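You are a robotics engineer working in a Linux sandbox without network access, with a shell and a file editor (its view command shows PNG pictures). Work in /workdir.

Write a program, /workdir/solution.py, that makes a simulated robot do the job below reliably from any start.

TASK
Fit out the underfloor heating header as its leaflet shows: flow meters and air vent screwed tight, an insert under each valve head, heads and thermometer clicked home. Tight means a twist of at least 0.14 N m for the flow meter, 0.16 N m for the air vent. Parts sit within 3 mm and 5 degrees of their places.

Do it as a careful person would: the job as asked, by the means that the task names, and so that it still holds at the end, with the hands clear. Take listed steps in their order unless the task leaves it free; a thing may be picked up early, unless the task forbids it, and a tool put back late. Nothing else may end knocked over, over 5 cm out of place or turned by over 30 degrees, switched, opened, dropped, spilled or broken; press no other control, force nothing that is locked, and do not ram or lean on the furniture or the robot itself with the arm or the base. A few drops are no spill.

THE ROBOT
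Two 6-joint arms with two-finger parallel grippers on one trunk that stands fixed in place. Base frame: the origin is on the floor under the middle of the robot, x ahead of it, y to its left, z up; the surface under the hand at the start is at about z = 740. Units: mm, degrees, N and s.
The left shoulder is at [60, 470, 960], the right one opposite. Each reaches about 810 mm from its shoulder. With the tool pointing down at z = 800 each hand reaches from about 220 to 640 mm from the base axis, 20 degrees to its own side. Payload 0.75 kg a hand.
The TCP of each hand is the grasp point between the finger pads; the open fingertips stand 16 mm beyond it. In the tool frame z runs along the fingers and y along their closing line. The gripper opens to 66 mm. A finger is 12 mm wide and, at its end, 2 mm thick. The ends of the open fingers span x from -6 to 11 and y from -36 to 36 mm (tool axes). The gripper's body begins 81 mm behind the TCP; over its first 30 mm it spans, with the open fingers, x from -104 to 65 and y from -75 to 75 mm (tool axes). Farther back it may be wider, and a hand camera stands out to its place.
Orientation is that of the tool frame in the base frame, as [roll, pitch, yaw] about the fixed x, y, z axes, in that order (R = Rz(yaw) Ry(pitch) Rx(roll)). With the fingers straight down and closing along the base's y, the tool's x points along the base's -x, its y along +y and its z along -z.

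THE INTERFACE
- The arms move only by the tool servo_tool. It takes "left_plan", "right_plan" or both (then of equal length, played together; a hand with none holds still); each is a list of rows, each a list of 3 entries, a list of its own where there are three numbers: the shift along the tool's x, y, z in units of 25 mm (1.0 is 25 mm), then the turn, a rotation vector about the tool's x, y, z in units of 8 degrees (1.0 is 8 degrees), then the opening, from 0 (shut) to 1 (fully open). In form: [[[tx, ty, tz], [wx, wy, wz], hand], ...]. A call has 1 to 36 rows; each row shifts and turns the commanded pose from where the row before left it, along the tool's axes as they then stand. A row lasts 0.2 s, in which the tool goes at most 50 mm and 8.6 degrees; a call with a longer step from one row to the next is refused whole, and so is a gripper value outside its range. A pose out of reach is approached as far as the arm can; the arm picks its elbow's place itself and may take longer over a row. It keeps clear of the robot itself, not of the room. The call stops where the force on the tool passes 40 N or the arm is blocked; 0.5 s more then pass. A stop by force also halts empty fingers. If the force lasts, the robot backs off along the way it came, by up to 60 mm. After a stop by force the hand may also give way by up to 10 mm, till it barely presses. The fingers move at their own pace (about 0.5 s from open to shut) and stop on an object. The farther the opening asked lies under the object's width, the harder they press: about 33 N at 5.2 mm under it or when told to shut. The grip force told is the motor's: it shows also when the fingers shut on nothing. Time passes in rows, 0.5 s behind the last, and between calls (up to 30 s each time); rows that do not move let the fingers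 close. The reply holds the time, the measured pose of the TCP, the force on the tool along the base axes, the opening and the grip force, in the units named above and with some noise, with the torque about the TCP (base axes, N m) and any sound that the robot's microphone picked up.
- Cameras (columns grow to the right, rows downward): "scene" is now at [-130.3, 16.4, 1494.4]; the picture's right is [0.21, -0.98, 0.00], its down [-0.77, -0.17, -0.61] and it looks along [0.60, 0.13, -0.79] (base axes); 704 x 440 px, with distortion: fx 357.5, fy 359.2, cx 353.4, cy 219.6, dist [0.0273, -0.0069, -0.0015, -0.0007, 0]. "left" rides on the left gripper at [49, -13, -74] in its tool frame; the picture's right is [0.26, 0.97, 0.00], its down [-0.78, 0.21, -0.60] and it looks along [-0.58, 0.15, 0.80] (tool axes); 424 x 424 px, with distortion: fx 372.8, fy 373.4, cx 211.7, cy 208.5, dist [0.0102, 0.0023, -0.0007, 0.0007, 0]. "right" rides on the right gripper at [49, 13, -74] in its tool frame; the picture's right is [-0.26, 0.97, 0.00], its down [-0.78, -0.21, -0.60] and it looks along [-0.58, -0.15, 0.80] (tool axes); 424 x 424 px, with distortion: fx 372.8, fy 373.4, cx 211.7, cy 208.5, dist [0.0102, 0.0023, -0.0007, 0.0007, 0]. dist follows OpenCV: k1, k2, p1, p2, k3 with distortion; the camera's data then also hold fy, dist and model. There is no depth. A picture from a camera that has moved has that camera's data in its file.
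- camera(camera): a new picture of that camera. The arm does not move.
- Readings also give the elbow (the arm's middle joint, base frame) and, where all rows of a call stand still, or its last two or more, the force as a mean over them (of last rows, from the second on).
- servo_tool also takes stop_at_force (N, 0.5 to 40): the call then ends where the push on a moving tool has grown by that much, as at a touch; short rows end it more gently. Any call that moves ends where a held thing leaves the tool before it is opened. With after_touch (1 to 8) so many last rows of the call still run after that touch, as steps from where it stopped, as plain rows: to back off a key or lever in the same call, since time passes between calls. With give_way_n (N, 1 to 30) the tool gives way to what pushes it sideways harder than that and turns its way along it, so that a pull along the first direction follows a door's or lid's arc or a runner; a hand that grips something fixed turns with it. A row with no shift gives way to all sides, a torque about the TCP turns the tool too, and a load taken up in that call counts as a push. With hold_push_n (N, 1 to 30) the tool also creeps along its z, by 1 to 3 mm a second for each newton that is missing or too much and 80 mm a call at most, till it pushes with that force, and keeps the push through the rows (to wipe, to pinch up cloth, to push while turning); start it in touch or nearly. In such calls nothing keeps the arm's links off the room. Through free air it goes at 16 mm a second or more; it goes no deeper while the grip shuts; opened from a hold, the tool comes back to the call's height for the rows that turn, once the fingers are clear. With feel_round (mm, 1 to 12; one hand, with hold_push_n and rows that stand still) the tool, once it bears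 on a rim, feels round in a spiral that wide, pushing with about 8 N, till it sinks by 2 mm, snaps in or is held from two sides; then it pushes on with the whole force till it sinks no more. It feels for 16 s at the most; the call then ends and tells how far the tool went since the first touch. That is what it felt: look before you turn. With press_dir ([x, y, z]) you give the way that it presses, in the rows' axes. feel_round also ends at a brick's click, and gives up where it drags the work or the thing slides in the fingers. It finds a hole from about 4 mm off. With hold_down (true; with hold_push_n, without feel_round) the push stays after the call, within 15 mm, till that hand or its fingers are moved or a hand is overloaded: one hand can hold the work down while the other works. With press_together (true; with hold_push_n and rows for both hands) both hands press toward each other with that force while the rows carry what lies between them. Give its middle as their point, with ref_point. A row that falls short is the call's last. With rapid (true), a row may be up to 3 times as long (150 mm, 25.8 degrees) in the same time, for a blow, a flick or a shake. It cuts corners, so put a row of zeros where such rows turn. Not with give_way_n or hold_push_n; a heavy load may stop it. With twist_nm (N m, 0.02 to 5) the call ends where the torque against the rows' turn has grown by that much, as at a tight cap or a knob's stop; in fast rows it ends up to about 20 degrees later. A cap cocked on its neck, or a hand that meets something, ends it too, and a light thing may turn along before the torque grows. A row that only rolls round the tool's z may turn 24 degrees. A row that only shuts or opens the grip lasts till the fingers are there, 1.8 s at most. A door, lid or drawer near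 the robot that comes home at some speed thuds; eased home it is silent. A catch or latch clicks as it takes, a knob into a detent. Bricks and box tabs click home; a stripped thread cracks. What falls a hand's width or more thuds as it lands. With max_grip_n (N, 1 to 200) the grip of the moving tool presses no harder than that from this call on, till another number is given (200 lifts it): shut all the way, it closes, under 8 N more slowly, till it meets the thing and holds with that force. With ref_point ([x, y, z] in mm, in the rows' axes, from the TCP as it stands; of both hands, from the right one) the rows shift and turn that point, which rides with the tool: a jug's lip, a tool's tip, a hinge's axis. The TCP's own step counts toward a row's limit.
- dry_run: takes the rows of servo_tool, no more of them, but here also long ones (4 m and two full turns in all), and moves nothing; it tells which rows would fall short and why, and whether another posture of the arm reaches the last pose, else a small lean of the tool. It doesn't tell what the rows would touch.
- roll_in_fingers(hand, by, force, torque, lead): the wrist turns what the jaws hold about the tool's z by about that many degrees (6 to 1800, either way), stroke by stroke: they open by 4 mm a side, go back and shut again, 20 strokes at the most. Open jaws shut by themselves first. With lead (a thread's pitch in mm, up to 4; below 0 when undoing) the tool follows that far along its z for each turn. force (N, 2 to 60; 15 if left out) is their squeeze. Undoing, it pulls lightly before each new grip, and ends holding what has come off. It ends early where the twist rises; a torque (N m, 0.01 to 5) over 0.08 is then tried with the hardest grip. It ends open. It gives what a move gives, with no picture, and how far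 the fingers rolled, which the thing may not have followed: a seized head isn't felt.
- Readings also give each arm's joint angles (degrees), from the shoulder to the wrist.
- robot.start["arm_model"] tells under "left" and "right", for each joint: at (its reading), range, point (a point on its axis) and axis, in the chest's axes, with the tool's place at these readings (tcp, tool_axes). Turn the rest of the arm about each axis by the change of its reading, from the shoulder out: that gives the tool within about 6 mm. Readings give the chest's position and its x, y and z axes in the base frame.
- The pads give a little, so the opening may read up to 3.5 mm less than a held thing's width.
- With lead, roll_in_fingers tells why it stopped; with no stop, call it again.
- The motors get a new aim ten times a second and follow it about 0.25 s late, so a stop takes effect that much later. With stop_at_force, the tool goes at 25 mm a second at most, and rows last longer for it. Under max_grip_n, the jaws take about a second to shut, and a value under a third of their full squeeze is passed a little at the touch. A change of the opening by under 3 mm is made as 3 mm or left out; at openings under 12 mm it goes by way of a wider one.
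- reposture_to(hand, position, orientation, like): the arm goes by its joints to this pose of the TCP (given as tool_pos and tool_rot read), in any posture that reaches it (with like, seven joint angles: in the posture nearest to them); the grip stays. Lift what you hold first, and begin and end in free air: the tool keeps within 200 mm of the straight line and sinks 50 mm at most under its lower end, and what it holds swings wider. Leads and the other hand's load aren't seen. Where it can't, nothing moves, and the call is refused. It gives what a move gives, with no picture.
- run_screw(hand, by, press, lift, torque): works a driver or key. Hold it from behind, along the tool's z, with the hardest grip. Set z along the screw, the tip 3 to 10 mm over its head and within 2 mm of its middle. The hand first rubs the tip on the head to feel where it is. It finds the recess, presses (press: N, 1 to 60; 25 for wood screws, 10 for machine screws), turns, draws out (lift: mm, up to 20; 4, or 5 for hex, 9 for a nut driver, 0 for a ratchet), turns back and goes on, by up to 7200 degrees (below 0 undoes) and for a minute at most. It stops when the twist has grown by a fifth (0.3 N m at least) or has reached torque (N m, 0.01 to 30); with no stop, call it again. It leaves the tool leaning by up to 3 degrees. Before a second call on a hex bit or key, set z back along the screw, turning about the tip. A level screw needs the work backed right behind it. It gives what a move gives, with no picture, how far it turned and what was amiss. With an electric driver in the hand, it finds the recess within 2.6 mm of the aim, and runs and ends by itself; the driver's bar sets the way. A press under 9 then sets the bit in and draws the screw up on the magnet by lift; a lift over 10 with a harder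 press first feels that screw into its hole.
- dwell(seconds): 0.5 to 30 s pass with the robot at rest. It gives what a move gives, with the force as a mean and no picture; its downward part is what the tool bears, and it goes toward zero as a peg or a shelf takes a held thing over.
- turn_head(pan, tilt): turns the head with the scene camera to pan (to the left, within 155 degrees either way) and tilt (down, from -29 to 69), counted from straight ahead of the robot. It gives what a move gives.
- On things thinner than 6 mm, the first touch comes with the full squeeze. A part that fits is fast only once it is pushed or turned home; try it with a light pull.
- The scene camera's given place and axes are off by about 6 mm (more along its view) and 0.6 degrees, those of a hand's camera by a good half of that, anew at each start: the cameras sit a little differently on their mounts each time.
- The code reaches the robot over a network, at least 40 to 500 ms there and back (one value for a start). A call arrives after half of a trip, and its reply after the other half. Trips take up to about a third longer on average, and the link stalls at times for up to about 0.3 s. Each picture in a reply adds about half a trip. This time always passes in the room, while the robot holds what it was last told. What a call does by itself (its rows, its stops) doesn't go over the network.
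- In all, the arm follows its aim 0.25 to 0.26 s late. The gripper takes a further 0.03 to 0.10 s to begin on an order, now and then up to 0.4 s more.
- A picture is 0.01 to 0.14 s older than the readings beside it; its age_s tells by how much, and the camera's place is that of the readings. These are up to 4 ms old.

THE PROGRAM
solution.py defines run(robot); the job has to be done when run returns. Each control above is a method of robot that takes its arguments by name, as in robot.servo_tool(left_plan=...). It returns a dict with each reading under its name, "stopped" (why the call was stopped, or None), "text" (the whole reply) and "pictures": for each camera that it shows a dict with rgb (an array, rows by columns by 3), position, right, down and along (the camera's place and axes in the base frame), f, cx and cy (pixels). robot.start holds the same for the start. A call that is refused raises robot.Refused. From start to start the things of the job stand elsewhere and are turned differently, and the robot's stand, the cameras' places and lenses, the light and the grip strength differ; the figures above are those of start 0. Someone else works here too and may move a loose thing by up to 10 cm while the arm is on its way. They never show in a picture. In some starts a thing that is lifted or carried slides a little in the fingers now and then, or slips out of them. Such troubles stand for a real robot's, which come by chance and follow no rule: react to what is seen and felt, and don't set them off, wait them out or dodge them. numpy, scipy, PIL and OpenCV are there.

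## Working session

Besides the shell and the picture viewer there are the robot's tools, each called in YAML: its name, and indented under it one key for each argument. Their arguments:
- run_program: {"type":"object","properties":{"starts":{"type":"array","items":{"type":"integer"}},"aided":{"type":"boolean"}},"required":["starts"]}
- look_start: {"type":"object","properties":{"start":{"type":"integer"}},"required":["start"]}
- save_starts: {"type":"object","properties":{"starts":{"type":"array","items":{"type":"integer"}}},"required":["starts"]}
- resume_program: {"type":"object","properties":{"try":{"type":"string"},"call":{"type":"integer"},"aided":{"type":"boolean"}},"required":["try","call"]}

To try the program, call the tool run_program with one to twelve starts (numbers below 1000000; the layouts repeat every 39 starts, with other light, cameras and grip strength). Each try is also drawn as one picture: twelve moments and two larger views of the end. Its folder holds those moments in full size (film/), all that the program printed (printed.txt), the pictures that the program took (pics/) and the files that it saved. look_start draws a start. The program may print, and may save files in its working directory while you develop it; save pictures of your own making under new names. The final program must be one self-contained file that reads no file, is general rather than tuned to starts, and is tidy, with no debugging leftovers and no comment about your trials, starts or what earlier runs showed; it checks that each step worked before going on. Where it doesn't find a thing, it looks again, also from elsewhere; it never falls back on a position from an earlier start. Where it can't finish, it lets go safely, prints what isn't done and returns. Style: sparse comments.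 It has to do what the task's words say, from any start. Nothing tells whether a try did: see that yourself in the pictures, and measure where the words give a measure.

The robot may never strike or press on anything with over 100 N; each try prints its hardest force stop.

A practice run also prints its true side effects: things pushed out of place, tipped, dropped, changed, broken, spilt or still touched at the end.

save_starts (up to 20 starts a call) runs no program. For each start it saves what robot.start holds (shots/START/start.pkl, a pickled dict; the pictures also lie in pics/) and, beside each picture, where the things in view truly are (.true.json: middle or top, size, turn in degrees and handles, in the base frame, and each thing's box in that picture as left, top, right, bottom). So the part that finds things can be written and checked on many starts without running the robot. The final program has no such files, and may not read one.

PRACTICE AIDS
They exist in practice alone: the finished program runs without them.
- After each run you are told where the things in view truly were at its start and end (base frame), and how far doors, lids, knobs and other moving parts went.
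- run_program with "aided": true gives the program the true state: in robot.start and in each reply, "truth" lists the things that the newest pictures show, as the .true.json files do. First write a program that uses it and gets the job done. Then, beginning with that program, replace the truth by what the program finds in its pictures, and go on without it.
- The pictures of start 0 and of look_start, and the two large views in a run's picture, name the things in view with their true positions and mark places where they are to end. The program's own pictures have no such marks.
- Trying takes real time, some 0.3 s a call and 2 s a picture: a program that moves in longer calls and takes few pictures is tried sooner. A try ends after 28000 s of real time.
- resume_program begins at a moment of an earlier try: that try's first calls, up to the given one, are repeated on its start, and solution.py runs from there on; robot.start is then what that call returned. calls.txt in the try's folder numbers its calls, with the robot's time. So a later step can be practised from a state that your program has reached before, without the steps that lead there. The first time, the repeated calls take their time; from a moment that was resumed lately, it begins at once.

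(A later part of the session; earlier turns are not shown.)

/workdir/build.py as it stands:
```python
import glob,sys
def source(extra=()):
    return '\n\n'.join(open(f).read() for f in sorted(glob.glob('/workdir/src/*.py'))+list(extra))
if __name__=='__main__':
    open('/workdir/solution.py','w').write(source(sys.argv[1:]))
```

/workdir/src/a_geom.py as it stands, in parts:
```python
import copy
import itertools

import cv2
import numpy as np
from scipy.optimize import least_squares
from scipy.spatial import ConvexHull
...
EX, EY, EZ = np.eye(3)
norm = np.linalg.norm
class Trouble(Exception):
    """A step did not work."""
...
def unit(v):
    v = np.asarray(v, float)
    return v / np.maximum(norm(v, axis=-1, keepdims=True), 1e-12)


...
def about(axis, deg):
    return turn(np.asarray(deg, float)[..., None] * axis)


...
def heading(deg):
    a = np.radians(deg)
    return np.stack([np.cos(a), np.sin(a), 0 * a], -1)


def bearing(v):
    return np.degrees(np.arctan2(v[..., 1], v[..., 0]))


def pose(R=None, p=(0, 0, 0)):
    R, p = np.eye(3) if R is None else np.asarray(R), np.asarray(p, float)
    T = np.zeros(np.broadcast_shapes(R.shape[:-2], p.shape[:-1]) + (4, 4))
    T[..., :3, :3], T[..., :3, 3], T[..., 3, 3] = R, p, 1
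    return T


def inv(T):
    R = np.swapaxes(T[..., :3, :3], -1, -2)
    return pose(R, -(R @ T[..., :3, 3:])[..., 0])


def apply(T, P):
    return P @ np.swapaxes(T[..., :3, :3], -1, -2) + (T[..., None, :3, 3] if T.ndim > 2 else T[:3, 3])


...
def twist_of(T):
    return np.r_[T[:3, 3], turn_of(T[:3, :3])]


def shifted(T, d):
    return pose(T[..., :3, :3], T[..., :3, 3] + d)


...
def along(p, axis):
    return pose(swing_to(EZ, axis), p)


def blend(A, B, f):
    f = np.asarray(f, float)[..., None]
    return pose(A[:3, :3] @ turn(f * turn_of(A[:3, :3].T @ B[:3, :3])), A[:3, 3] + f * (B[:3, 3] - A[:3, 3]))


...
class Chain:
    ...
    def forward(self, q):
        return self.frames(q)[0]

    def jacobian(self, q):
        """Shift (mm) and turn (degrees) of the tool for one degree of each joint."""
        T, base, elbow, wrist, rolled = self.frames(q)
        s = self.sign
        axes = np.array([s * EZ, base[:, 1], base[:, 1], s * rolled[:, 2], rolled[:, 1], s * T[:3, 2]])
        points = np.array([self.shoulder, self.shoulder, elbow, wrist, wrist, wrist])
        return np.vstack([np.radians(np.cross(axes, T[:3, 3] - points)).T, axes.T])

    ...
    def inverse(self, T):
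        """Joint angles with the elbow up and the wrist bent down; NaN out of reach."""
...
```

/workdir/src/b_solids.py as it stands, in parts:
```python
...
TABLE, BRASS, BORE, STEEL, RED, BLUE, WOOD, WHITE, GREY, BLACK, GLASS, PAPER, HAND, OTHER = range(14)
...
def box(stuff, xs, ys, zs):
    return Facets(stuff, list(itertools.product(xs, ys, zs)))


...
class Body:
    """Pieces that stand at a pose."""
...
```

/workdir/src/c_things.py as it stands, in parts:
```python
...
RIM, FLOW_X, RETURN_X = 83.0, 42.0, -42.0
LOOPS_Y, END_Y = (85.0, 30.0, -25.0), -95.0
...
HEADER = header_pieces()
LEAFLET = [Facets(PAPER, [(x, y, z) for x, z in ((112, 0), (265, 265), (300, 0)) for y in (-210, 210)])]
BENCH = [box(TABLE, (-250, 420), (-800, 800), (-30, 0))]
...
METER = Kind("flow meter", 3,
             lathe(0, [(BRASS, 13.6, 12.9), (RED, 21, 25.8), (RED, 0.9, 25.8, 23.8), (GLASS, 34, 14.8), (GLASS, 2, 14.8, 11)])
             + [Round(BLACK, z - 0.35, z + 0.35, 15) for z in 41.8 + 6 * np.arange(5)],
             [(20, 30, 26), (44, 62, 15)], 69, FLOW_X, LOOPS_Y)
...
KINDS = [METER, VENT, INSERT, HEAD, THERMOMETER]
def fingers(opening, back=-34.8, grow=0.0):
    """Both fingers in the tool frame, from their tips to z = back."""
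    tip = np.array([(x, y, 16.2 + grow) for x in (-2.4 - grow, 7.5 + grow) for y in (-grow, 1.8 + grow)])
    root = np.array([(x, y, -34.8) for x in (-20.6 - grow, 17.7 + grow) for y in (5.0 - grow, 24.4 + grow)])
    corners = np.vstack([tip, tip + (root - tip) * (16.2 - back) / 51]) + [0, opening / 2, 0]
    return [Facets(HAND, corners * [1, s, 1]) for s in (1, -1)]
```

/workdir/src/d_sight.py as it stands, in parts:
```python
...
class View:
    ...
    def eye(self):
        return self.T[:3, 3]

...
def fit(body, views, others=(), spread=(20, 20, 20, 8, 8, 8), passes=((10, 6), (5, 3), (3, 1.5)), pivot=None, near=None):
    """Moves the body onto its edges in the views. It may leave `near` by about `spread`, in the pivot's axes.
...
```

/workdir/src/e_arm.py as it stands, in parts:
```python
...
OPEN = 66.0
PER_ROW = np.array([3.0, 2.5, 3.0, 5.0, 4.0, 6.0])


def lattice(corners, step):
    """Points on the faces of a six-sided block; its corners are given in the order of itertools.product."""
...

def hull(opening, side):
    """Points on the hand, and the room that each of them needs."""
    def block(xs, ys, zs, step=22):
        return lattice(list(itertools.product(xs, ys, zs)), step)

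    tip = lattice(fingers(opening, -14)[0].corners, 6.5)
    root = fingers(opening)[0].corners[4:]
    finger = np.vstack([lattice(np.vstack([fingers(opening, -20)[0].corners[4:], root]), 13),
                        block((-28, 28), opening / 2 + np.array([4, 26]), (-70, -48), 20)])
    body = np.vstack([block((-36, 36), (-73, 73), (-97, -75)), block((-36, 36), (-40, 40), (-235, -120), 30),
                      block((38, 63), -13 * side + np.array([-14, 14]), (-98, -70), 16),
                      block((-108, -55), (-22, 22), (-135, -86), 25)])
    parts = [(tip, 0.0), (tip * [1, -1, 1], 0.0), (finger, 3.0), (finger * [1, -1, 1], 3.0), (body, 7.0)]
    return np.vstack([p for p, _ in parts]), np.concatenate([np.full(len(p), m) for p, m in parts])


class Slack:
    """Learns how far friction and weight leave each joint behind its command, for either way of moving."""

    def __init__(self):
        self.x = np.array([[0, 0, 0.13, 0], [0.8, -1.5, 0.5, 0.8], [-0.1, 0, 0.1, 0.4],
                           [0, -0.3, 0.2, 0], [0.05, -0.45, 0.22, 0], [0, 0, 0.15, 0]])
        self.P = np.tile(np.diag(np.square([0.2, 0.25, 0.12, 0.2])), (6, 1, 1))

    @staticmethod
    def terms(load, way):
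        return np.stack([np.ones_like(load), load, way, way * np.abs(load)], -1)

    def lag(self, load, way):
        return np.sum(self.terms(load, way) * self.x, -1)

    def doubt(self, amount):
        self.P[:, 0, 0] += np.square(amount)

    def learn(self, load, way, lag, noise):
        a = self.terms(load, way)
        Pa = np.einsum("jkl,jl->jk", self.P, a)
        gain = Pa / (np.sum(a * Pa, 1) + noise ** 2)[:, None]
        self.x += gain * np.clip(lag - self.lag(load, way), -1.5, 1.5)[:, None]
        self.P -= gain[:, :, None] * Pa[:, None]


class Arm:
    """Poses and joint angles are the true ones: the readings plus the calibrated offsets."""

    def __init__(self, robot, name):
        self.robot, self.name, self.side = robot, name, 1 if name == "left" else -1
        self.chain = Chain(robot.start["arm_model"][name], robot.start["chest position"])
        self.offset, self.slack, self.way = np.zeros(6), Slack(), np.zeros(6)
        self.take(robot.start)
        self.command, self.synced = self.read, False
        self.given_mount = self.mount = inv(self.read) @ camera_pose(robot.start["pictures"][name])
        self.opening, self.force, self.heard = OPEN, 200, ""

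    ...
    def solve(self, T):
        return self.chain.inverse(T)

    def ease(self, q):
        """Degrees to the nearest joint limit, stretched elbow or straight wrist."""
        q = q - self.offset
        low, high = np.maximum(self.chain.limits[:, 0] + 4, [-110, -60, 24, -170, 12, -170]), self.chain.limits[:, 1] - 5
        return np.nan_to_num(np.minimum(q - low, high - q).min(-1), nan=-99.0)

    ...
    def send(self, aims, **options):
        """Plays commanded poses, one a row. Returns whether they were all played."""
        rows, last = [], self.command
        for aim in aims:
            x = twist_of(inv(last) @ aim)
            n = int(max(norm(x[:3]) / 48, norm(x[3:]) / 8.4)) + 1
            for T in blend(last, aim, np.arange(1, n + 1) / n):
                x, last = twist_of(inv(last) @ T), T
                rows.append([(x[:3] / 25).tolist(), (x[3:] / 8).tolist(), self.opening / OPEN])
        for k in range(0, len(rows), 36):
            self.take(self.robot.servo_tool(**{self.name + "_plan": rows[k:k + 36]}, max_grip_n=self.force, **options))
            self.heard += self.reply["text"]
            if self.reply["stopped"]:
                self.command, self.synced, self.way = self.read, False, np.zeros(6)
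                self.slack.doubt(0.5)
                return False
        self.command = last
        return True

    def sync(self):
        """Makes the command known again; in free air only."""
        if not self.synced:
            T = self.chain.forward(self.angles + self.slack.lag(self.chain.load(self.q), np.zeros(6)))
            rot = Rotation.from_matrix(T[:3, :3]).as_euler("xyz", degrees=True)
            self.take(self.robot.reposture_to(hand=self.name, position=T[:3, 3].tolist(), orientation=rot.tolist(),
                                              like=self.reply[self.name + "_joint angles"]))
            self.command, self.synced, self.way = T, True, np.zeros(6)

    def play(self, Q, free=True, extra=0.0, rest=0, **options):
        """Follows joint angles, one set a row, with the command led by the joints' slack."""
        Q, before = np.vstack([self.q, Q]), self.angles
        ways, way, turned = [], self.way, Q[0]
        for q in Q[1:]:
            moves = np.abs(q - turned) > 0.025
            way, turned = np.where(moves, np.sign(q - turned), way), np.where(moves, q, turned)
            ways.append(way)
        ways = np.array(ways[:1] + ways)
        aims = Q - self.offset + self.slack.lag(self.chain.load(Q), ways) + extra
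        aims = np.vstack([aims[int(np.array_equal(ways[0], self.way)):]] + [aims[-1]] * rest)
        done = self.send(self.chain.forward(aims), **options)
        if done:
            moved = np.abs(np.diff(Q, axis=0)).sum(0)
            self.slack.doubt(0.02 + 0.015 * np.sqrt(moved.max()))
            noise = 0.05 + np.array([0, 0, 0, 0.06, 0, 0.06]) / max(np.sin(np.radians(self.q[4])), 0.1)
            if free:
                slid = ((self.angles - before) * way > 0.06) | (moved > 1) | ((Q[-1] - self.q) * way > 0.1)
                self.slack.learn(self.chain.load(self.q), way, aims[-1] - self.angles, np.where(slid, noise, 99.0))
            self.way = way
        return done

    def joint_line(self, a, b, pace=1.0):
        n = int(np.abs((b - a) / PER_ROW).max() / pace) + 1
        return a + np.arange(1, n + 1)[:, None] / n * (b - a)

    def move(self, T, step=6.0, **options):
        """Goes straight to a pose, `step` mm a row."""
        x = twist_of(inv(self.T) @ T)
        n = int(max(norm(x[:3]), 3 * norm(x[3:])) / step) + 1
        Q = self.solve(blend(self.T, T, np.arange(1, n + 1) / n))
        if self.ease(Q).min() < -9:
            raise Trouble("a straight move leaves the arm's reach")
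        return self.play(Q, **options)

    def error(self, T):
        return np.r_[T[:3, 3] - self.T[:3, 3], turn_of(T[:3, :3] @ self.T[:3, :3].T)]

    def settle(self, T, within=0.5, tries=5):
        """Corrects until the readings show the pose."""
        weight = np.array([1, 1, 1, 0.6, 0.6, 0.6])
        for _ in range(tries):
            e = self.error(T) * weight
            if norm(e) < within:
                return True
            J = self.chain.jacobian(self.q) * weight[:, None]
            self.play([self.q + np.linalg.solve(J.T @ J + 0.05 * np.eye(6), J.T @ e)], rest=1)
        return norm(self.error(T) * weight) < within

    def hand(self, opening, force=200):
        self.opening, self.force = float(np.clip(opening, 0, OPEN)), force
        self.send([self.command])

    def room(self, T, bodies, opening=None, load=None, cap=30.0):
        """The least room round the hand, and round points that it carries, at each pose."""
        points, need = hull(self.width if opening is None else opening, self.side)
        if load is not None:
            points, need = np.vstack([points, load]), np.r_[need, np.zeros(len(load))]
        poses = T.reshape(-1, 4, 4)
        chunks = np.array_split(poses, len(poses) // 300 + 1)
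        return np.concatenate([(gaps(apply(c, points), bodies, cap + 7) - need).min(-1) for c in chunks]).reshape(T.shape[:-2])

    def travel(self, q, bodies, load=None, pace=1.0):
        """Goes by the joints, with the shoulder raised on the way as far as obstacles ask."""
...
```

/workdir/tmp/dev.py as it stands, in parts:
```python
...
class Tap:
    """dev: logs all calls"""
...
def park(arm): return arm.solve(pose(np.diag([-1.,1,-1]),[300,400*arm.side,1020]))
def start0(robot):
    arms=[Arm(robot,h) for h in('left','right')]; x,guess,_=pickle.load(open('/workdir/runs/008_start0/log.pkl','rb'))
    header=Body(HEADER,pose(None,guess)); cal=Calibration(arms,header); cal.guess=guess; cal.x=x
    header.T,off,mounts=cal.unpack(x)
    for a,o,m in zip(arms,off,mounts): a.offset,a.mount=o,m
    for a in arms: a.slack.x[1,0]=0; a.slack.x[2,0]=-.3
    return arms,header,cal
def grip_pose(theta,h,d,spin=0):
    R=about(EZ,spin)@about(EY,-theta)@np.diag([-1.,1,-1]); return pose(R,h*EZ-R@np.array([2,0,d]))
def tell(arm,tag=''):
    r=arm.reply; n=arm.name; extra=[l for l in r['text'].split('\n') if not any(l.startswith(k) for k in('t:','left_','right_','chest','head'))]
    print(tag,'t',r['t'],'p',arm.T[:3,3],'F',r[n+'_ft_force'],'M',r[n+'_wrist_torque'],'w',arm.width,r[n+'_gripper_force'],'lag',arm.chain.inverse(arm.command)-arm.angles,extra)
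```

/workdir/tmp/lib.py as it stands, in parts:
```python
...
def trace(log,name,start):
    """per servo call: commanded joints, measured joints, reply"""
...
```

View /workdir/tmp/a.png

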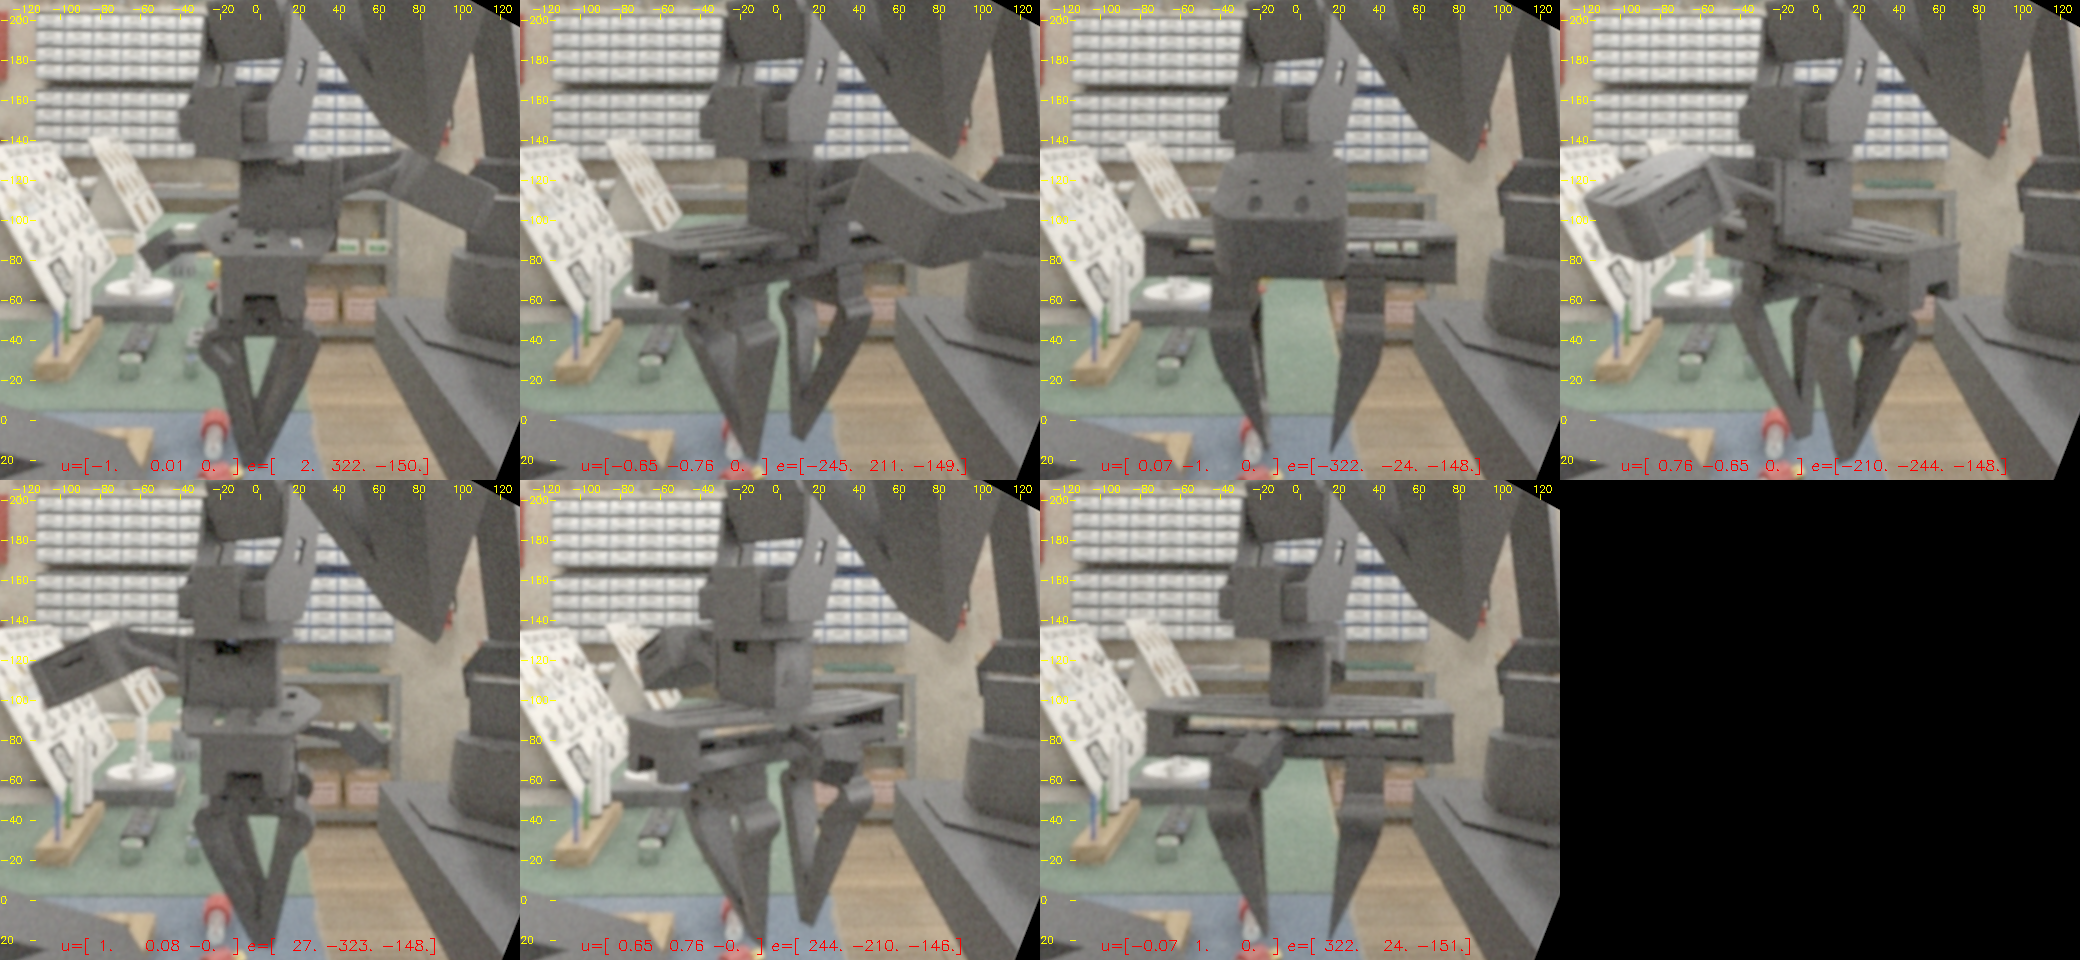

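```bash
cd /workdir && python3 - <<'E'
import re
s=open('src/e_arm.py').read()
a=s.index('def hull('); b=s.index('class Slack')
s=s[:a]+'''@functools.lru_cache(None)
def hull(opening, side):
    """Points on the hand, and the room that each of them needs."""
    def block(xs, ys, zs, step=20):
        return lattice(list(itertools.product(xs, ys, zs)), step)

    def prism(corners, ys, step):
        return lattice([(x, y, z) for x, z in corners for y in ys], step)

    tip = lattice(fingers(opening, -14)[0].corners, 6.5)
    root = fingers(opening)[0].corners[4:]
    finger = np.vstack([lattice(np.vstack([fingers(opening, -20)[0].corners[4:], root]), 13),
                        block((-27, 27), opening / 2 + np.array([4, 27]), (-62, -42), 18)])
    body = np.vstack([block((-28, 24), (-75, 75), (-100, -70), 26), block((-38, 38), (-36, 36), (-235, -130), 36),
                      prism([(46, -76), (56, -68), (53, -89), (63, -79)], -15 * side + np.array([-11, 11]), 12),
                      prism([(-58, -117), (-98, -99), (-67, -138), (-109, -119)], (-23, 23), 23)])
    parts = [(tip, 0.0), (tip * [1, -1, 1], 0.0), (finger, 2.0), (finger * [1, -1, 1], 2.0), (body, 4.0)]
    return np.vstack([p for p, _ in parts]), np.concatenate([np.full(len(p), m) for p, m in parts])


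'''+s[b:]
s=s.replace("[0.8, -1.5, 0.5, 0.8], [-0.1, 0, 0.1, 0.4]","[0.0, -1.6, 0.5, 0.75], [-0.3, 0, 0.1, 0.3]")
a=s.index('    def play('); b=s.index('    def joint_line')
s=s[:a]+'''    def play(self, Q, free=True, extra=0.0, rest=0, **options):
        """Follows joint angles, one set a row, with the command led by the joints' slack.

        In touch (not `free`) the path goes on from the last one's end, wherever the hand has got to."""
        Q, before = np.vstack([self.q if free else self.goal, Q]), self.angles
        ways, way, turned = [], self.way, Q[0]
        for q in Q[1:]:
            moves = (np.abs(q - turned) > REVERSAL) | ((q - turned) * way > 0)
            way, turned = np.where(moves, np.sign(q - turned), way), np.where(moves, q, turned)
            ways.append(way)
        ways = np.array(ways[:1] + ways)
        aims = Q - self.offset + self.slack.lag(self.chain.load(Q), ways) + extra
        moved = np.abs(np.diff(Q, axis=0)).sum(0)
        if free and self.synced:
            aims = np.where(moved < 0.01, np.nan_to_num(self.chain.inverse(self.command) - aims[-1]) + aims, aims)
        aims = np.vstack([aims[int(np.array_equal(ways[0], self.way)):]] + [aims[-1]] * rest)
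        done = self.send(self.chain.forward(aims), **options)
        if done:
            self.goal, self.way = Q[-1], way
            if free:
                self.slack.doubt(0.1 + 0.015 * np.sqrt(moved.max()))
                slid = (moved > 0.01) & (((self.angles - before) * way > 0.05) | (moved > 1) | ((Q[-1] - self.q) * way > 0.05))
                self.slack.learn(self.chain.load(self.q), way, aims[-1] - self.angles, np.where(slid, 0.05, 99.0))
        return done

'''+s[b:]
a=s.index('    def settle('); b=s.index('    def hand(')
s=s[:a]+'''    def nudge(self, T, point, weight):
        """A small correction of a point of the tool, in which as few joints as possible reverse."""
        arm, e, J = self.T[:3, :3] @ point, self.error(T), self.chain.jacobian(self.q)
        e[:3] += np.cross(np.radians(e[3:]), arm)
        J[:3] += np.cross(np.radians(J[3:].T), arm).T
        A, b, way = np.vstack([J * weight[:, None], 0.15 * np.eye(6)]), np.r_[e * weight, np.zeros(6)], np.where(self.way < 0, -1, 1)
        options = []
        for flips in [(), *itertools.combinations((0, 2, 3, 4, 5), 1), *itertools.combinations((0, 2, 3, 4, 5), 2)]:
            sign = np.where(np.isin(range(6), flips), -way, way)
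            step, miss = nnls(A * sign, b)
            options.append((miss ** 2 + sum(FLIP_COST[j] ** 2 for j in flips), tuple(step * sign)))
        return self.play([self.q + min(options)[1]])

'''+s[b:]
s=s.replace("PER_ROW = np.array([3.0, 2.5, 3.0, 5.0, 4.0, 6.0])","PER_ROW = np.array([3.0, 2.5, 3.0, 5.0, 4.0, 6.0])\nREVERSAL = np.array([0.03, 0.08, 0.06, 0.2, 0.1, 0.2])\nFLIP_COST = np.array([0.4, 2.0, 0.7, 0.3, 0.5, 0.1])")
s=s.replace("self.command, self.synced = self.read, False\n","self.command, self.synced, self.goal = self.read, False, self.q\n")
s=s.replace("self.command, self.synced, self.way = self.read, False, np.zeros(6)","self.command, self.synced, self.way, self.goal = self.read, False, np.zeros(6), self.q")
s=s.replace("hull(self.width if opening is None else opening, self.side)","hull(round(self.width if opening is None else opening), self.side)")
s=s.replace('''    def move(self, T, step=6.0, **options):
        """Goes straight to a pose, `step` mm a row."""
        x = twist_of(inv(self.T) @ T)
        n = int(max(norm(x[:3]), 3 * norm(x[3:])) / step) + 1
        Q = self.solve(blend(self.T, T, np.arange(1, n + 1) / n))
        if self.ease(Q).min() < -9:
            raise Trouble("a straight move leaves the arm's reach")
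        return self.play(Q, **options)''','''    def move(self, T, step=6.0, free=True, **options):
        """Goes straight to a pose, `step` mm a row."""
        start = self.T if free else self.chain.forward(self.goal)
        x = twist_of(inv(start) @ T)
        n = int(max(norm(x[:3]), 3 * norm(x[3:])) / step) + 1
        Q = self.solve(blend(start, T, np.arange(1, n + 1) / n))
        if self.ease(Q).min() < -9:
            raise Trouble("a straight move leaves the arm's reach")
        return self.play(Q, free, **options)''')
open('src/e_arm.py','w').write(s)
s=open('src/a_geom.py').read()
s=s.replace("import copy\n","import copy\nimport functools\n").replace("import least_squares","import least_squares, nnls")
open('src/a_geom.py','w').write(s)
E
cat >> tmp/dev.py <<'E'
def save(obj,name):
    class P(pickle.Pickler):
        def persistent_id(s,o):
            if isinstance(o,Tap): return 'robot'
            if isinstance(o,type) and globals().get(o.__name__) is o and o.__module__==Arm.__module__: return 'c:'+o.__name__
            if isinstance(o,Kind): return 'k:%d'%KINDS.index(o)
            for k in('HEADER','LEAFLET','BENCH'):
                if o is globals()[k]: return 'c:'+k
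            for i,k in enumerate(KINDS):
                if o is k.pieces: return 'p:%d'%i
    P(open(name,'wb')).dump(obj)
def load(name,robot=None):
    class U(pickle.Unpickler):
        def persistent_load(s,k): return robot if k=='robot' else globals()[k[2:]] if k[0]=='c' else KINDS[int(k[2:])] if k[0]=='k' else KINDS[int(k[2:])].pieces
    return U(open(name,'rb')).load()
def upright(T,u):
    z=T[:3,2]; x=unit(u-z*(u@z)); return pose(np.c_[x,np.cross(z,x),z],T[:3,3])
def spun(T,deg): return T@pose(about(EZ,deg))
E
sed -i "s/for a in arms: a.slack.x\[1,0\]=0; a.slack.x\[2,0\]=-.3/pass/; s/'chest','head'))\]/'chest','head','left joints','right joints'))]/" tmp/dev.py
cat > tmp/exp4.py <<'E'
def run(robot):
    robot=Tap(robot); views=[]
    try: go(robot,views)
    finally: pickle.dump((robot.log,views),open('log.pkl','wb'))
def go(robot,views):
    arms,header,cal=start0(robot); L,R=arms; arm=L
    world=[header,Body(LEAFLET,header.T),Body(BENCH,header.T)]
    shift=header.T[:3,3]-[512,70,740]; world.append(Body([box(WOOD,(-55,55),(-80,80),(0,20))],pose(None,np.array([477,338,740])+shift)))
    def look(tag):
        v=arm.look(); views.append((tag,v.__dict__|{'cover':[]},arm.T,arm.width,len(robot.log))); return v
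    for a in arms: a.travel(park(a),world)
    arm.hand(10)
    for tilt in(0,40,-40):
        Rr=about(EZ,-90)@about(EY,-tilt)@np.diag([-1.,1,-1]); T=pose(Rr,[290,230,header.T[2,3]+45]); arm.travel(arm.solve(T),world); arm.move(shifted(T,[0,0,-22]))
        zs=[]
        for z in range(24,42,3): arm.move(shifted(T,[0,0,-z]),free=False); zs.append(arm.T[2,3]-header.T[2,3])
        print('touch',tilt,np.array(zs),'tips',apply(arm.T,np.array([[-2.4,5,16.2],[7.5,5,16.2],[-2.4,-5,16.2],[7.5,-5,16.2]]))[:,2]-header.T[2,3]); arm.move(T,free=False)
    G=grip_pose(48,25,6); c=np.array([363,222,753]); yaw=-13
    for attempt in range(3):
        a=heading(yaw); part=Body(METER.pieces,along(c+shift-36*a,a))
        T=upright(part.T,-EZ)@G; pre=T@pose(None,[0,0,-45]); print('q',arm.solve(T),arm.room(T,world,40))
        arm.hand(40); arm.travel(arm.solve(pre),world+[part]); v=look('pre'); robot.camera(camera='scene')
        t=min((t for t in robot.log[-1][2]['truth'] if t['name']=='flow meter'),key=lambda t:norm(np.array(t['centre'])-c)) if attempt<2 else None; print(t)
        if t is None or norm(np.array(t['centre'])-c)<5: break
        c,yaw=np.array(t['centre']),t['yaw']
    for k in range(2): print(fit(part,[v],world,(6,6,6,3,3,.01),((14,9),(8,5),(5,3),(3,1.5)))[0],apply(part.T,36*EZ)-shift,part.T[:3,2])
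    T=upright(part.T,-EZ)@G
    arm.move(T@pose(None,[0,0,-15])); print(arm.error(T@pose(None,[0,0,-15]))); arm.move(T,3); print(arm.error(T)); look('around')
    arm.hand(0,10); tell(arm,'grip10'); arm.hand(0,20); tell(arm,'grip20'); arm.hand(0,200); tell(arm,'grip'); look('gripped')
    held=inv(arm.T)@upright(part.T,-EZ)
    arm.move(shifted(arm.T,[0,0,80])); tell(arm,'lifted'); v=look('lifted')
    part.T=arm.T@held; print(fit(part,[v],world,(2,1,2,1,4,.01))[0]); h2=inv(arm.T)@part.T; print('slip',twist_of(inv(held)@h2)); held=h2
    port=header.T@pose(None,[FLOW_X,LOOPS_Y[2],RIM]); b=bearing(port[:3,3]-arm.chain.shoulder)
    at=lambda z,spin,d=(0,0):shifted(port,[d[0],d[1],0])@pose(about(EZ,spin),[0,0,z])
    spin=b+10; print('q',arm.solve(at(30,spin)@inv(held)),arm.solve(at(-10,spin)@inv(held)))
    arm.travel(arm.solve(at(45,spin)@inv(held)),world,apply(held,np.array([[0,0,0.],[0,0,70]])))
    rel=lambda:twist_of(inv(port)@spun(arm.T@held,-spin))
    for z in (20,10):
        T=at(z,spin)@inv(held); arm.move(T,4); v=look('over'); part.T=arm.T@held; hd=Body(HEADER,header.T)
        a1=fit(part,[v],world,(2,1,2,1,4,.01))[0]; a2=fit(hd,[v],[part]+world[1:],(2,2,2,.3,.3,.3),((6,4),(4,2.5),(3,1.5)),port)[0]
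        h2=inv(arm.T)@part.T; print('slip',twist_of(inv(held)@h2)); held=h2; port=hd.T@pose(None,[FLOW_X,LOOPS_Y[2],RIM])
        print('over',z,a1,a2,'hdr',twist_of(inv(header.T)@hd.T),'rel',rel())
    W=np.array([1,1,.25,.35,.35,.1])
    for d in((0,3),(-2,0),(0,-2),(1.3,0),(0,1.3),(0,0)):
        print('--- offset',d)
        arm.move(at(22,spin,d)@inv(held),4,free=False); arm.move(at(10,spin,d)@inv(held),4); print('rel',rel())
        for z in(7.5,5,3):
            arm.nudge(at(z,spin,d)@inv(held),held[:3,3],W); print('nudge',rel())
        z0=rel()[2]; start=arm.chain.forward(arm.goal)
        for z in (-2,-6,-12,-18,-24):
            ok=arm.move(shifted(start,[0,0,z-z0]),2,free=False); print('down',z,rel(),arm.reply['left_ft_force'],arm.reply['stopped'])
        v=look('in %s'%(d,)); part.T=arm.T@held; print(fit(part,[v],world,(2,1,2,1,4,.01))[0],'slip',twist_of(inv(held)@inv(arm.T)@part.T))
    tell(arm); print('calls',robot.n)
    save((arms,header,world,part,held,port,spin),'state.pkl')
E
python3 build.py tmp/dev.py tmp/exp4.py
```

```text
(no output)
```

run_program:
  starts: [0]
  aided: true

```text
start 0: the program crashed; ended at 49 s after 25 calls; force stops 4, the hardest at 49 N; side effects: none; picture: runs/011_start0/film.png
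truly, at the start (base frame, mm): valve insert middle [618.0, 460.0, 758.0], turned -131.0 degrees; valve insert middle [414.0, 86.0, 758.0], turned 119.0 degrees; valve insert middle [377.0, 31.0, 758.0], turned -17.0 degrees; flow meter middle [363.0, 222.0, 753.0], turned -13.0 degrees; valve head middle [462.0, -134.0, 760.0], turned 82.0 degrees; flow meter middle [368.0, 329.0, 753.0], turned -38.0 degrees; valve head middle [329.0, 136.0, 760.0], turned -174.0 degrees; flow meter middle [364.0, 422.0, 753.0], turned -91.0 degrees; valve head middle [338.0, -113.0, 760.0], turned 18.0 degrees; air vent middle [583.0, -107.0, 756.0], turned -100.0 degrees; thermometer middle [373.0, -292.0, 755.0], turned 123.0 degrees; drilled block middle [477.0, 338.0, 750.0], turned -90.0 degrees; drilled block middle [557.0, -186.0, 751.0], turned -90.0 degrees; leaflet middle [721.0, 70.0, 873.0], turned -90.0 degrees
truly, at the end (base frame, mm): valve insert middle [618.0, 460.0, 758.0], turned -131.0 degrees; valve insert middle [414.0, 86.0, 758.0], turned 119.0 degrees; valve insert middle [377.0, 31.0, 758.0], turned -17.0 degrees; flow meter middle [322.0, 264.0, 753.0], turned 51.0 degrees; valve head middle [462.0, -134.0, 760.0], turned 82.0 degrees; flow meter middle [368.0, 329.0, 753.0], turned -38.0 degrees; valve head middle [329.0, 136.0, 760.0], turned -174.0 degrees; flow meter middle [364.0, 422.0, 753.0], turned -91.0 degrees; valve head middle [338.0, -113.0, 760.0], turned 18.0 degrees; air vent middle [583.0, -107.0, 756.0], turned -100.0 degrees; thermometer middle [373.0, -292.0, 755.0], turned 123.0 degrees; drilled block middle [477.0, 338.0, 750.0], turned -90.0 degrees; red tray middle [462.0, -480.0, 752.0], turned -90.0 degrees; small flush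 button middle [402.0, 590.0, 752.0], turned -90.0 degrees; large flush button middle [477.0, 590.0, 752.0], turned -90.0 degrees; drilled block middle [557.0, -186.0, 751.0], turned -90.0 degrees
touch 0 [20.12 17.83 17.83 17.84 17.94 17.94] tips [1.73 1.75 1.74 1.76]
touch 40 [21.25 20.33 20.21 19.99 20.04 20.02] tips [9.48 2.98 9.28 2.78]
Traceback (most recent call last):
  File "solution.py", line 962, in run
    try: go(robot,views)
         ~~^^^^^^^^^^^^^
  File "solution.py", line 973, in go
    Rr=about(EZ,-90)@about(EY,-tilt)@np.diag([-1.,1,-1]); T=pose(Rr,[290,230,header.T[2,3]+45]); arm.travel(arm.solve(T),world); arm.move(shifted(T,[0,0,-22]))
                                                                                                 ~~~~~~~~~~^^^^^^^^^^^^^^^^^^^^
  File "solution.py", line 806, in travel
    raise Trouble("the arm was stopped on its way: %s" % self.reply["stopped"])
<run_path>.Trouble: the arm was stopped on its way: stopped in row 4 (left hand): the force on the tool passed its limit at 42 N (the readings are from after the stop); the commanded pose is now the measured one
```

```bash
cd /workdir && cat runs/011_start0/calls.txt | cut -c1-250; python3 - <<'E'
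exec(open('tmp/lib.py').read())
log,views=pickle.load(open('runs/011_start0/log.pkl','rb')); st=pickle.load(open('shots/0/start.pkl','rb'))
ch,tr=trace(log,'left',st)
for p,(i,c,q,r,a) in zip(tr,tr[1:]):
    print(i,len(a.get('left_plan',[])),'q',q,'lag',c-q,r['left_tool_pos'],r['left_ft_force'],r['left_wrist_torque'],r['stopped'])
E
```

```text
1 0.9 s reposture_to
2 5.6 s servo_tool
3 6.7 s reposture_to
4 11.6 s servo_tool
5 12.9 s servo_tool
6 17.4 s servo_tool
7 19.1 s servo_tool
8 20.2 s servo_tool
9 21.3 s servo_tool
10 22.4 s servo_tool
11 23.4 s servo_tool
12 24.6 s servo_tool
13 26.1 s servo_tool
14 28.7 s servo_tool
15 34.4 s servo_tool
16 36.8 s servo_tool
17 37.9 s servo_tool
18 38.9 s servo_tool
19 40.0 s servo_tool
20 41.3 s servo_tool
21 42.7 s servo_tool
22 44.0 s servo_tool
23 46.1 s servo_tool
24 47.4 s reposture_to
25 49.0 s servo_tool
1 17 q [ 16.65 -19.71 117.49  -1.65  83.47  14.64] lag [-0.02 -1.21  0.04  0.    0.1   0.11] [299.0, 404.5, 1022.3] [9.7, -3.2, 2.2] [-0.04, -0.34, -0.02] None
4 1 q [ 16.64 -19.74 117.56  -1.65  83.44  14.63] lag [-0.01 -1.17 -0.03  0.    0.13  0.12] [298.8, 404.6, 1022.1] [8.8, -3.4, 1.2] [-0.15, -0.36, 0.01] None
5 18 q [ 46.61  19.6  123.65  -1.06  37.81 -45.04] lag [ 0.3  -0.04  0.08 -0.05 -0.33  0.  ] [290.1, 229.9, 782.6] [2.5, -0.6, 5.6] [0.37, 0.27, 0.0] None
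6 4 q [ 46.95  23.18 124.01  -1.82  33.93 -44.93] lag [ 0.07  0.02  0.    0.18 -0.37 -0.2 ] [288.9, 230.2, 760.6] [3.1, -2.0, 5.6] [0.29, 0.35, 0.04] None
7 1 q [ 46.76  23.73 124.    -1.48  33.46 -45.49] lag [ 0.05 -0.12 -0.04  0.19 -0.29  0.17] [289.0, 230.6, 757.4] [-0.7, -1.5, 6.8] [0.34, 0.29, -0.06] None
8 1 q [ 46.78  24.12 123.99  -1.49  33.21 -45.46] lag [ 0.03  0.   -0.04  0.2  -0.55  0.14] [288.6, 230.9, 755.1] [-2.2, 1.5, 9.3] [0.37, 0.28, 0.02] None
9 1 q [ 46.82  24.11 124.02  -1.62  33.13 -45.31] lag [-0.01  0.54 -0.08  0.33 -0.98 -0.01] [288.7, 230.8, 755.1] [-2.9, 2.8, 20.1] [0.38, 0.42, 0.02] None
10 1 q [ 46.76  24.09 124.06  -1.49  33.04 -45.47] lag [ 0.05  1.08 -0.14  0.2  -1.39  0.15] [288.8, 230.8, 755.1] [-2.1, 5.8, 30.7] [0.43, 0.59, 0.1] None
11 1 q [ 46.71  24.09 124.02  -1.62  33.   -45.42] lag [ 0.1   1.61 -0.13  0.33 -1.86  0.1 ] [289.5, 230.9, 755.2] [-4.6, 7.7, 38.4] [0.49, 0.82, 0.04] None
12 1 q [ 46.73  24.08 124.04  -1.49  33.06 -45.51] lag [ 0.08  2.15 -0.19  0.2  -2.42  0.19] [289.0, 230.9, 755.2] [-1.2, -0.8, 11.4] [0.39, 0.45, -0.05] None
13 8 q [ 46.73  17.62 123.25  -1.47  39.88 -45.64] lag [ 0.08  0.1   0.06  0.18 -2.08  0.32] [291.5, 228.9, 795.5] [-1.3, 1.5, -8.7] [-0.24, -0.3, -0.1] None
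14 24 q [  26.14   17.92  140.47   88.08   36.92 -148.64] lag [ 0.07  3.09 -0.15  3.07 -0.22 -3.54] [289.5, 223.8, 798.3] [2.6, -0.8, 5.2] [-0.32, 0.17, -0.23] None
15 8 q [  26.3    24.44  139.79   94.89   37.02 -157.25] lag [ 0.35  3.13 -0.61  3.94  0.47 -4.07] [287.5, 223.9, 769.1] [-5.8, 3.6, 5.5] [0.28, -0.15, 0.08] None
16 1 q [  26.39   26.27  139.68   96.84   37.04 -159.4 ] lag [ 0.33  3.14 -0.65  3.89  0.74 -3.95] [286.0, 224.5, 760.5] [-4.8, 3.8, 6.5] [0.42, -0.15, 0.04] None
17 1 q [  26.31   26.6   139.58   97.28   37.26 -160.09] lag [ 0.42  3.51 -0.67  4.25  0.63 -4.24] [286.6, 224.2, 759.6] [-8.8, 9.2, 16.7] [0.66, -0.18, 0.09] None
18 1 q [  26.12   26.78  139.58   97.55   37.6  -161.08] lag [ 0.61  4.03 -0.79  4.75  0.39 -4.21] [286.9, 224.2, 759.5] [-7.7, 14.6, 27.2] [0.78, 0.0, -0.03] None
19 1 q [  25.89   26.98  139.57   97.83   37.95 -161.74] lag [ 0.84  4.53 -0.92  5.24  0.15 -4.51] [287.4, 224.4, 759.3] [-0.6, 2.2, 2.8] [0.46, -0.06, 0.14] stopped in row 1 (left hand): the force on the tool passed its limit at 43 N (the readings are from after the stop); the commanded pose is now the measured one
20 3 q [  25.75   27.12  139.8    98.66   38.37 -163.15] lag [ 1.82  9.6  -2.49  9.98 -0.3  -7.96] [287.1, 224.4, 759.4] [-2.8, 3.6, 5.2] [0.52, -0.04, 0.13] stopped in row 3 (left hand): the force on the tool passed its limit at 49 N (the readings are from after the stop); the commanded pose is now the measured one
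21 4 q [  25.67   27.2   139.93   99.26   38.58 -164.24] lag [  2.79  15.18  -4.63  14.36  -0.62 -10.6 ] [287.2, 224.4, 759.4] [-1.2, 2.8, 5.3] [0.49, 0.01, 0.15] stopped in row 3 (left hand): the force on the tool passed its limit at 49 N (the readings are from after the stop); the commanded pose is now the measured one
22 6 q [  26.63   23.14  139.96   94.44   36.63 -155.74] lag [  2.92  14.28  -3.8   15.27  -1.37 -11.44] [288.6, 222.5, 774.8] [7.7, -2.2, -9.5] [-0.4, 0.12, -0.04] None
23 0 q [  26.84   25.04  139.91   96.94   36.68 -158.08] lag [ 0.01  0.12 -0.35  0.37  0.11 -0.54] [287.0, 222.4, 766.0] [-3.5, 3.1, 7.0] [-0.24, 0.09, -0.2] None
24 29 q [  26.66   26.84  139.04   96.31   37.59 -156.46] lag [  32.2    14.66  -40.99 -115.48   42.63  131.08] [285.7, 221.2, 759.7] [1.5, -0.4, -0.7] [-0.01, 0.02, 0.11] stopped in row 4 (left hand): the force on the tool passed its limit at 42 N (the readings are from after the stop); the commanded pose is now the measured one
```

View /workdir/runs/011_start0/film.png

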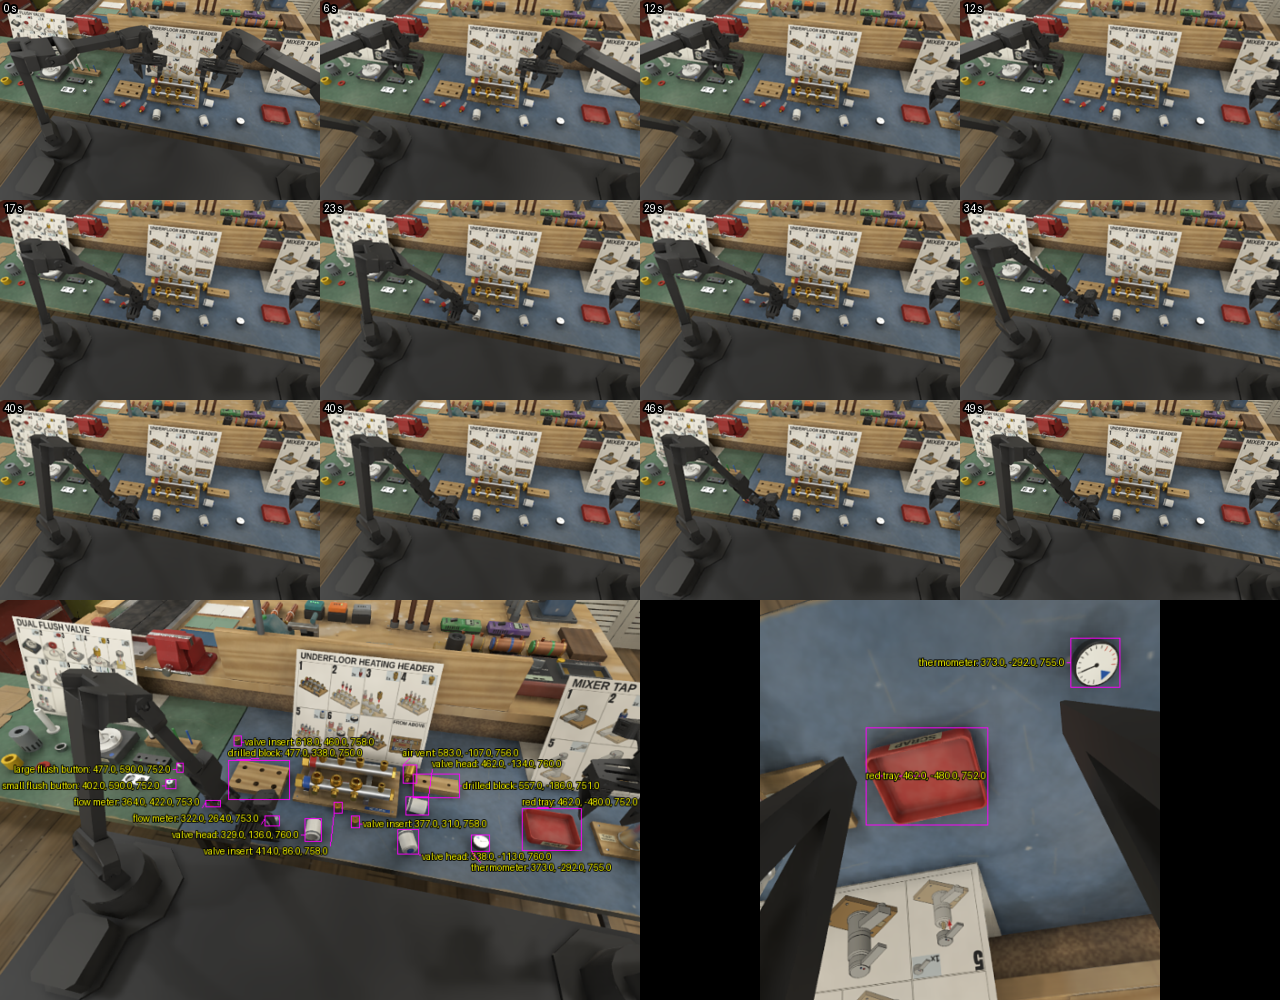

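```bash
cd /workdir
python3 - <<'E'
s=open('src/e_arm.py').read()
a=s.index('class Slack'); b=s.index('class Arm')
s=s[:a]+'''class Slack:
    """Learns how far friction and weight leave each joint behind its command, for either way of moving.

    The last term is the drift of the command since it was last known."""

    def __init__(self):
        self.x = np.array([[0, 0, 0.13, 0, 0], [0, -1.6, 0.5, 0.75, 0], [-0.3, 0, 0.1, 0.3, 0],
                           [0, -0.3, 0.2, 0, 0], [0.05, -0.45, 0.22, 0, 0], [0, 0, 0.15, 0, 0]])
        self.P = np.tile(np.diag(np.square([0.1, 0.2, 0.08, 0.15, 0.1])), (6, 1, 1))

    @staticmethod
    def terms(load, way):
        return np.stack([np.ones_like(load), load, way, way * np.abs(load), np.ones_like(load)], -1)

    def lag(self, load, way):
        return np.sum(self.terms(load, way) * self.x, -1)

    def doubt(self, amount):
        self.P[:, 4, 4] += np.square(amount)

    def reset(self, amount):
        self.x[:, 4] = self.P[:, 4] = self.P[:, :, 4] = 0
        self.doubt(amount)

    def learn(self, load, way, lag, noise):
        a = self.terms(load, way)
        Pa = np.einsum("jkl,jl->jk", self.P, a)
        miss = lag - self.lag(load, way)
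        spread = np.maximum(np.sum(a * Pa, 1), np.square(miss / 2))
        Pa[:, 4] += spread - np.sum(a * Pa, 1)
        self.P[:, 4, 4] += spread - np.einsum("jk,jkl,jl->j", a, self.P, a)
        gain = Pa / (spread + noise ** 2)[:, None]
        self.x += gain * miss[:, None]
        self.P -= gain[:, :, None] * Pa[:, None]


'''+s[b:]
s=s.replace("                self.slack.doubt(0.5)\n","                self.slack.reset(1.0)\n")
s=s.replace('''        if not self.synced:
            T = self.chain''','''        if not self.synced or np.abs(self.slack.x[:, 4] * [2, 1, 1, 0.4, 1, 0.4]).max() > 0.6:
            self.slack.reset(0.1)
            T = self.chain''')
open('src/e_arm.py','w').write(s)
s=open('tmp/exp4.py').read()
a=s.index('    arm.hand(10)'); b=s.index('    G=grip_pose')
s=s[:a]+s[b:]
s=s.replace("for z in (-2,-6,-12,-18,-24)","for z in (-2,-5,-9,-14,-19)")
open('tmp/exp4.py','w').write(s)
E
python3 build.py tmp/dev.py tmp/exp4.py
```

```text
(no output)
```

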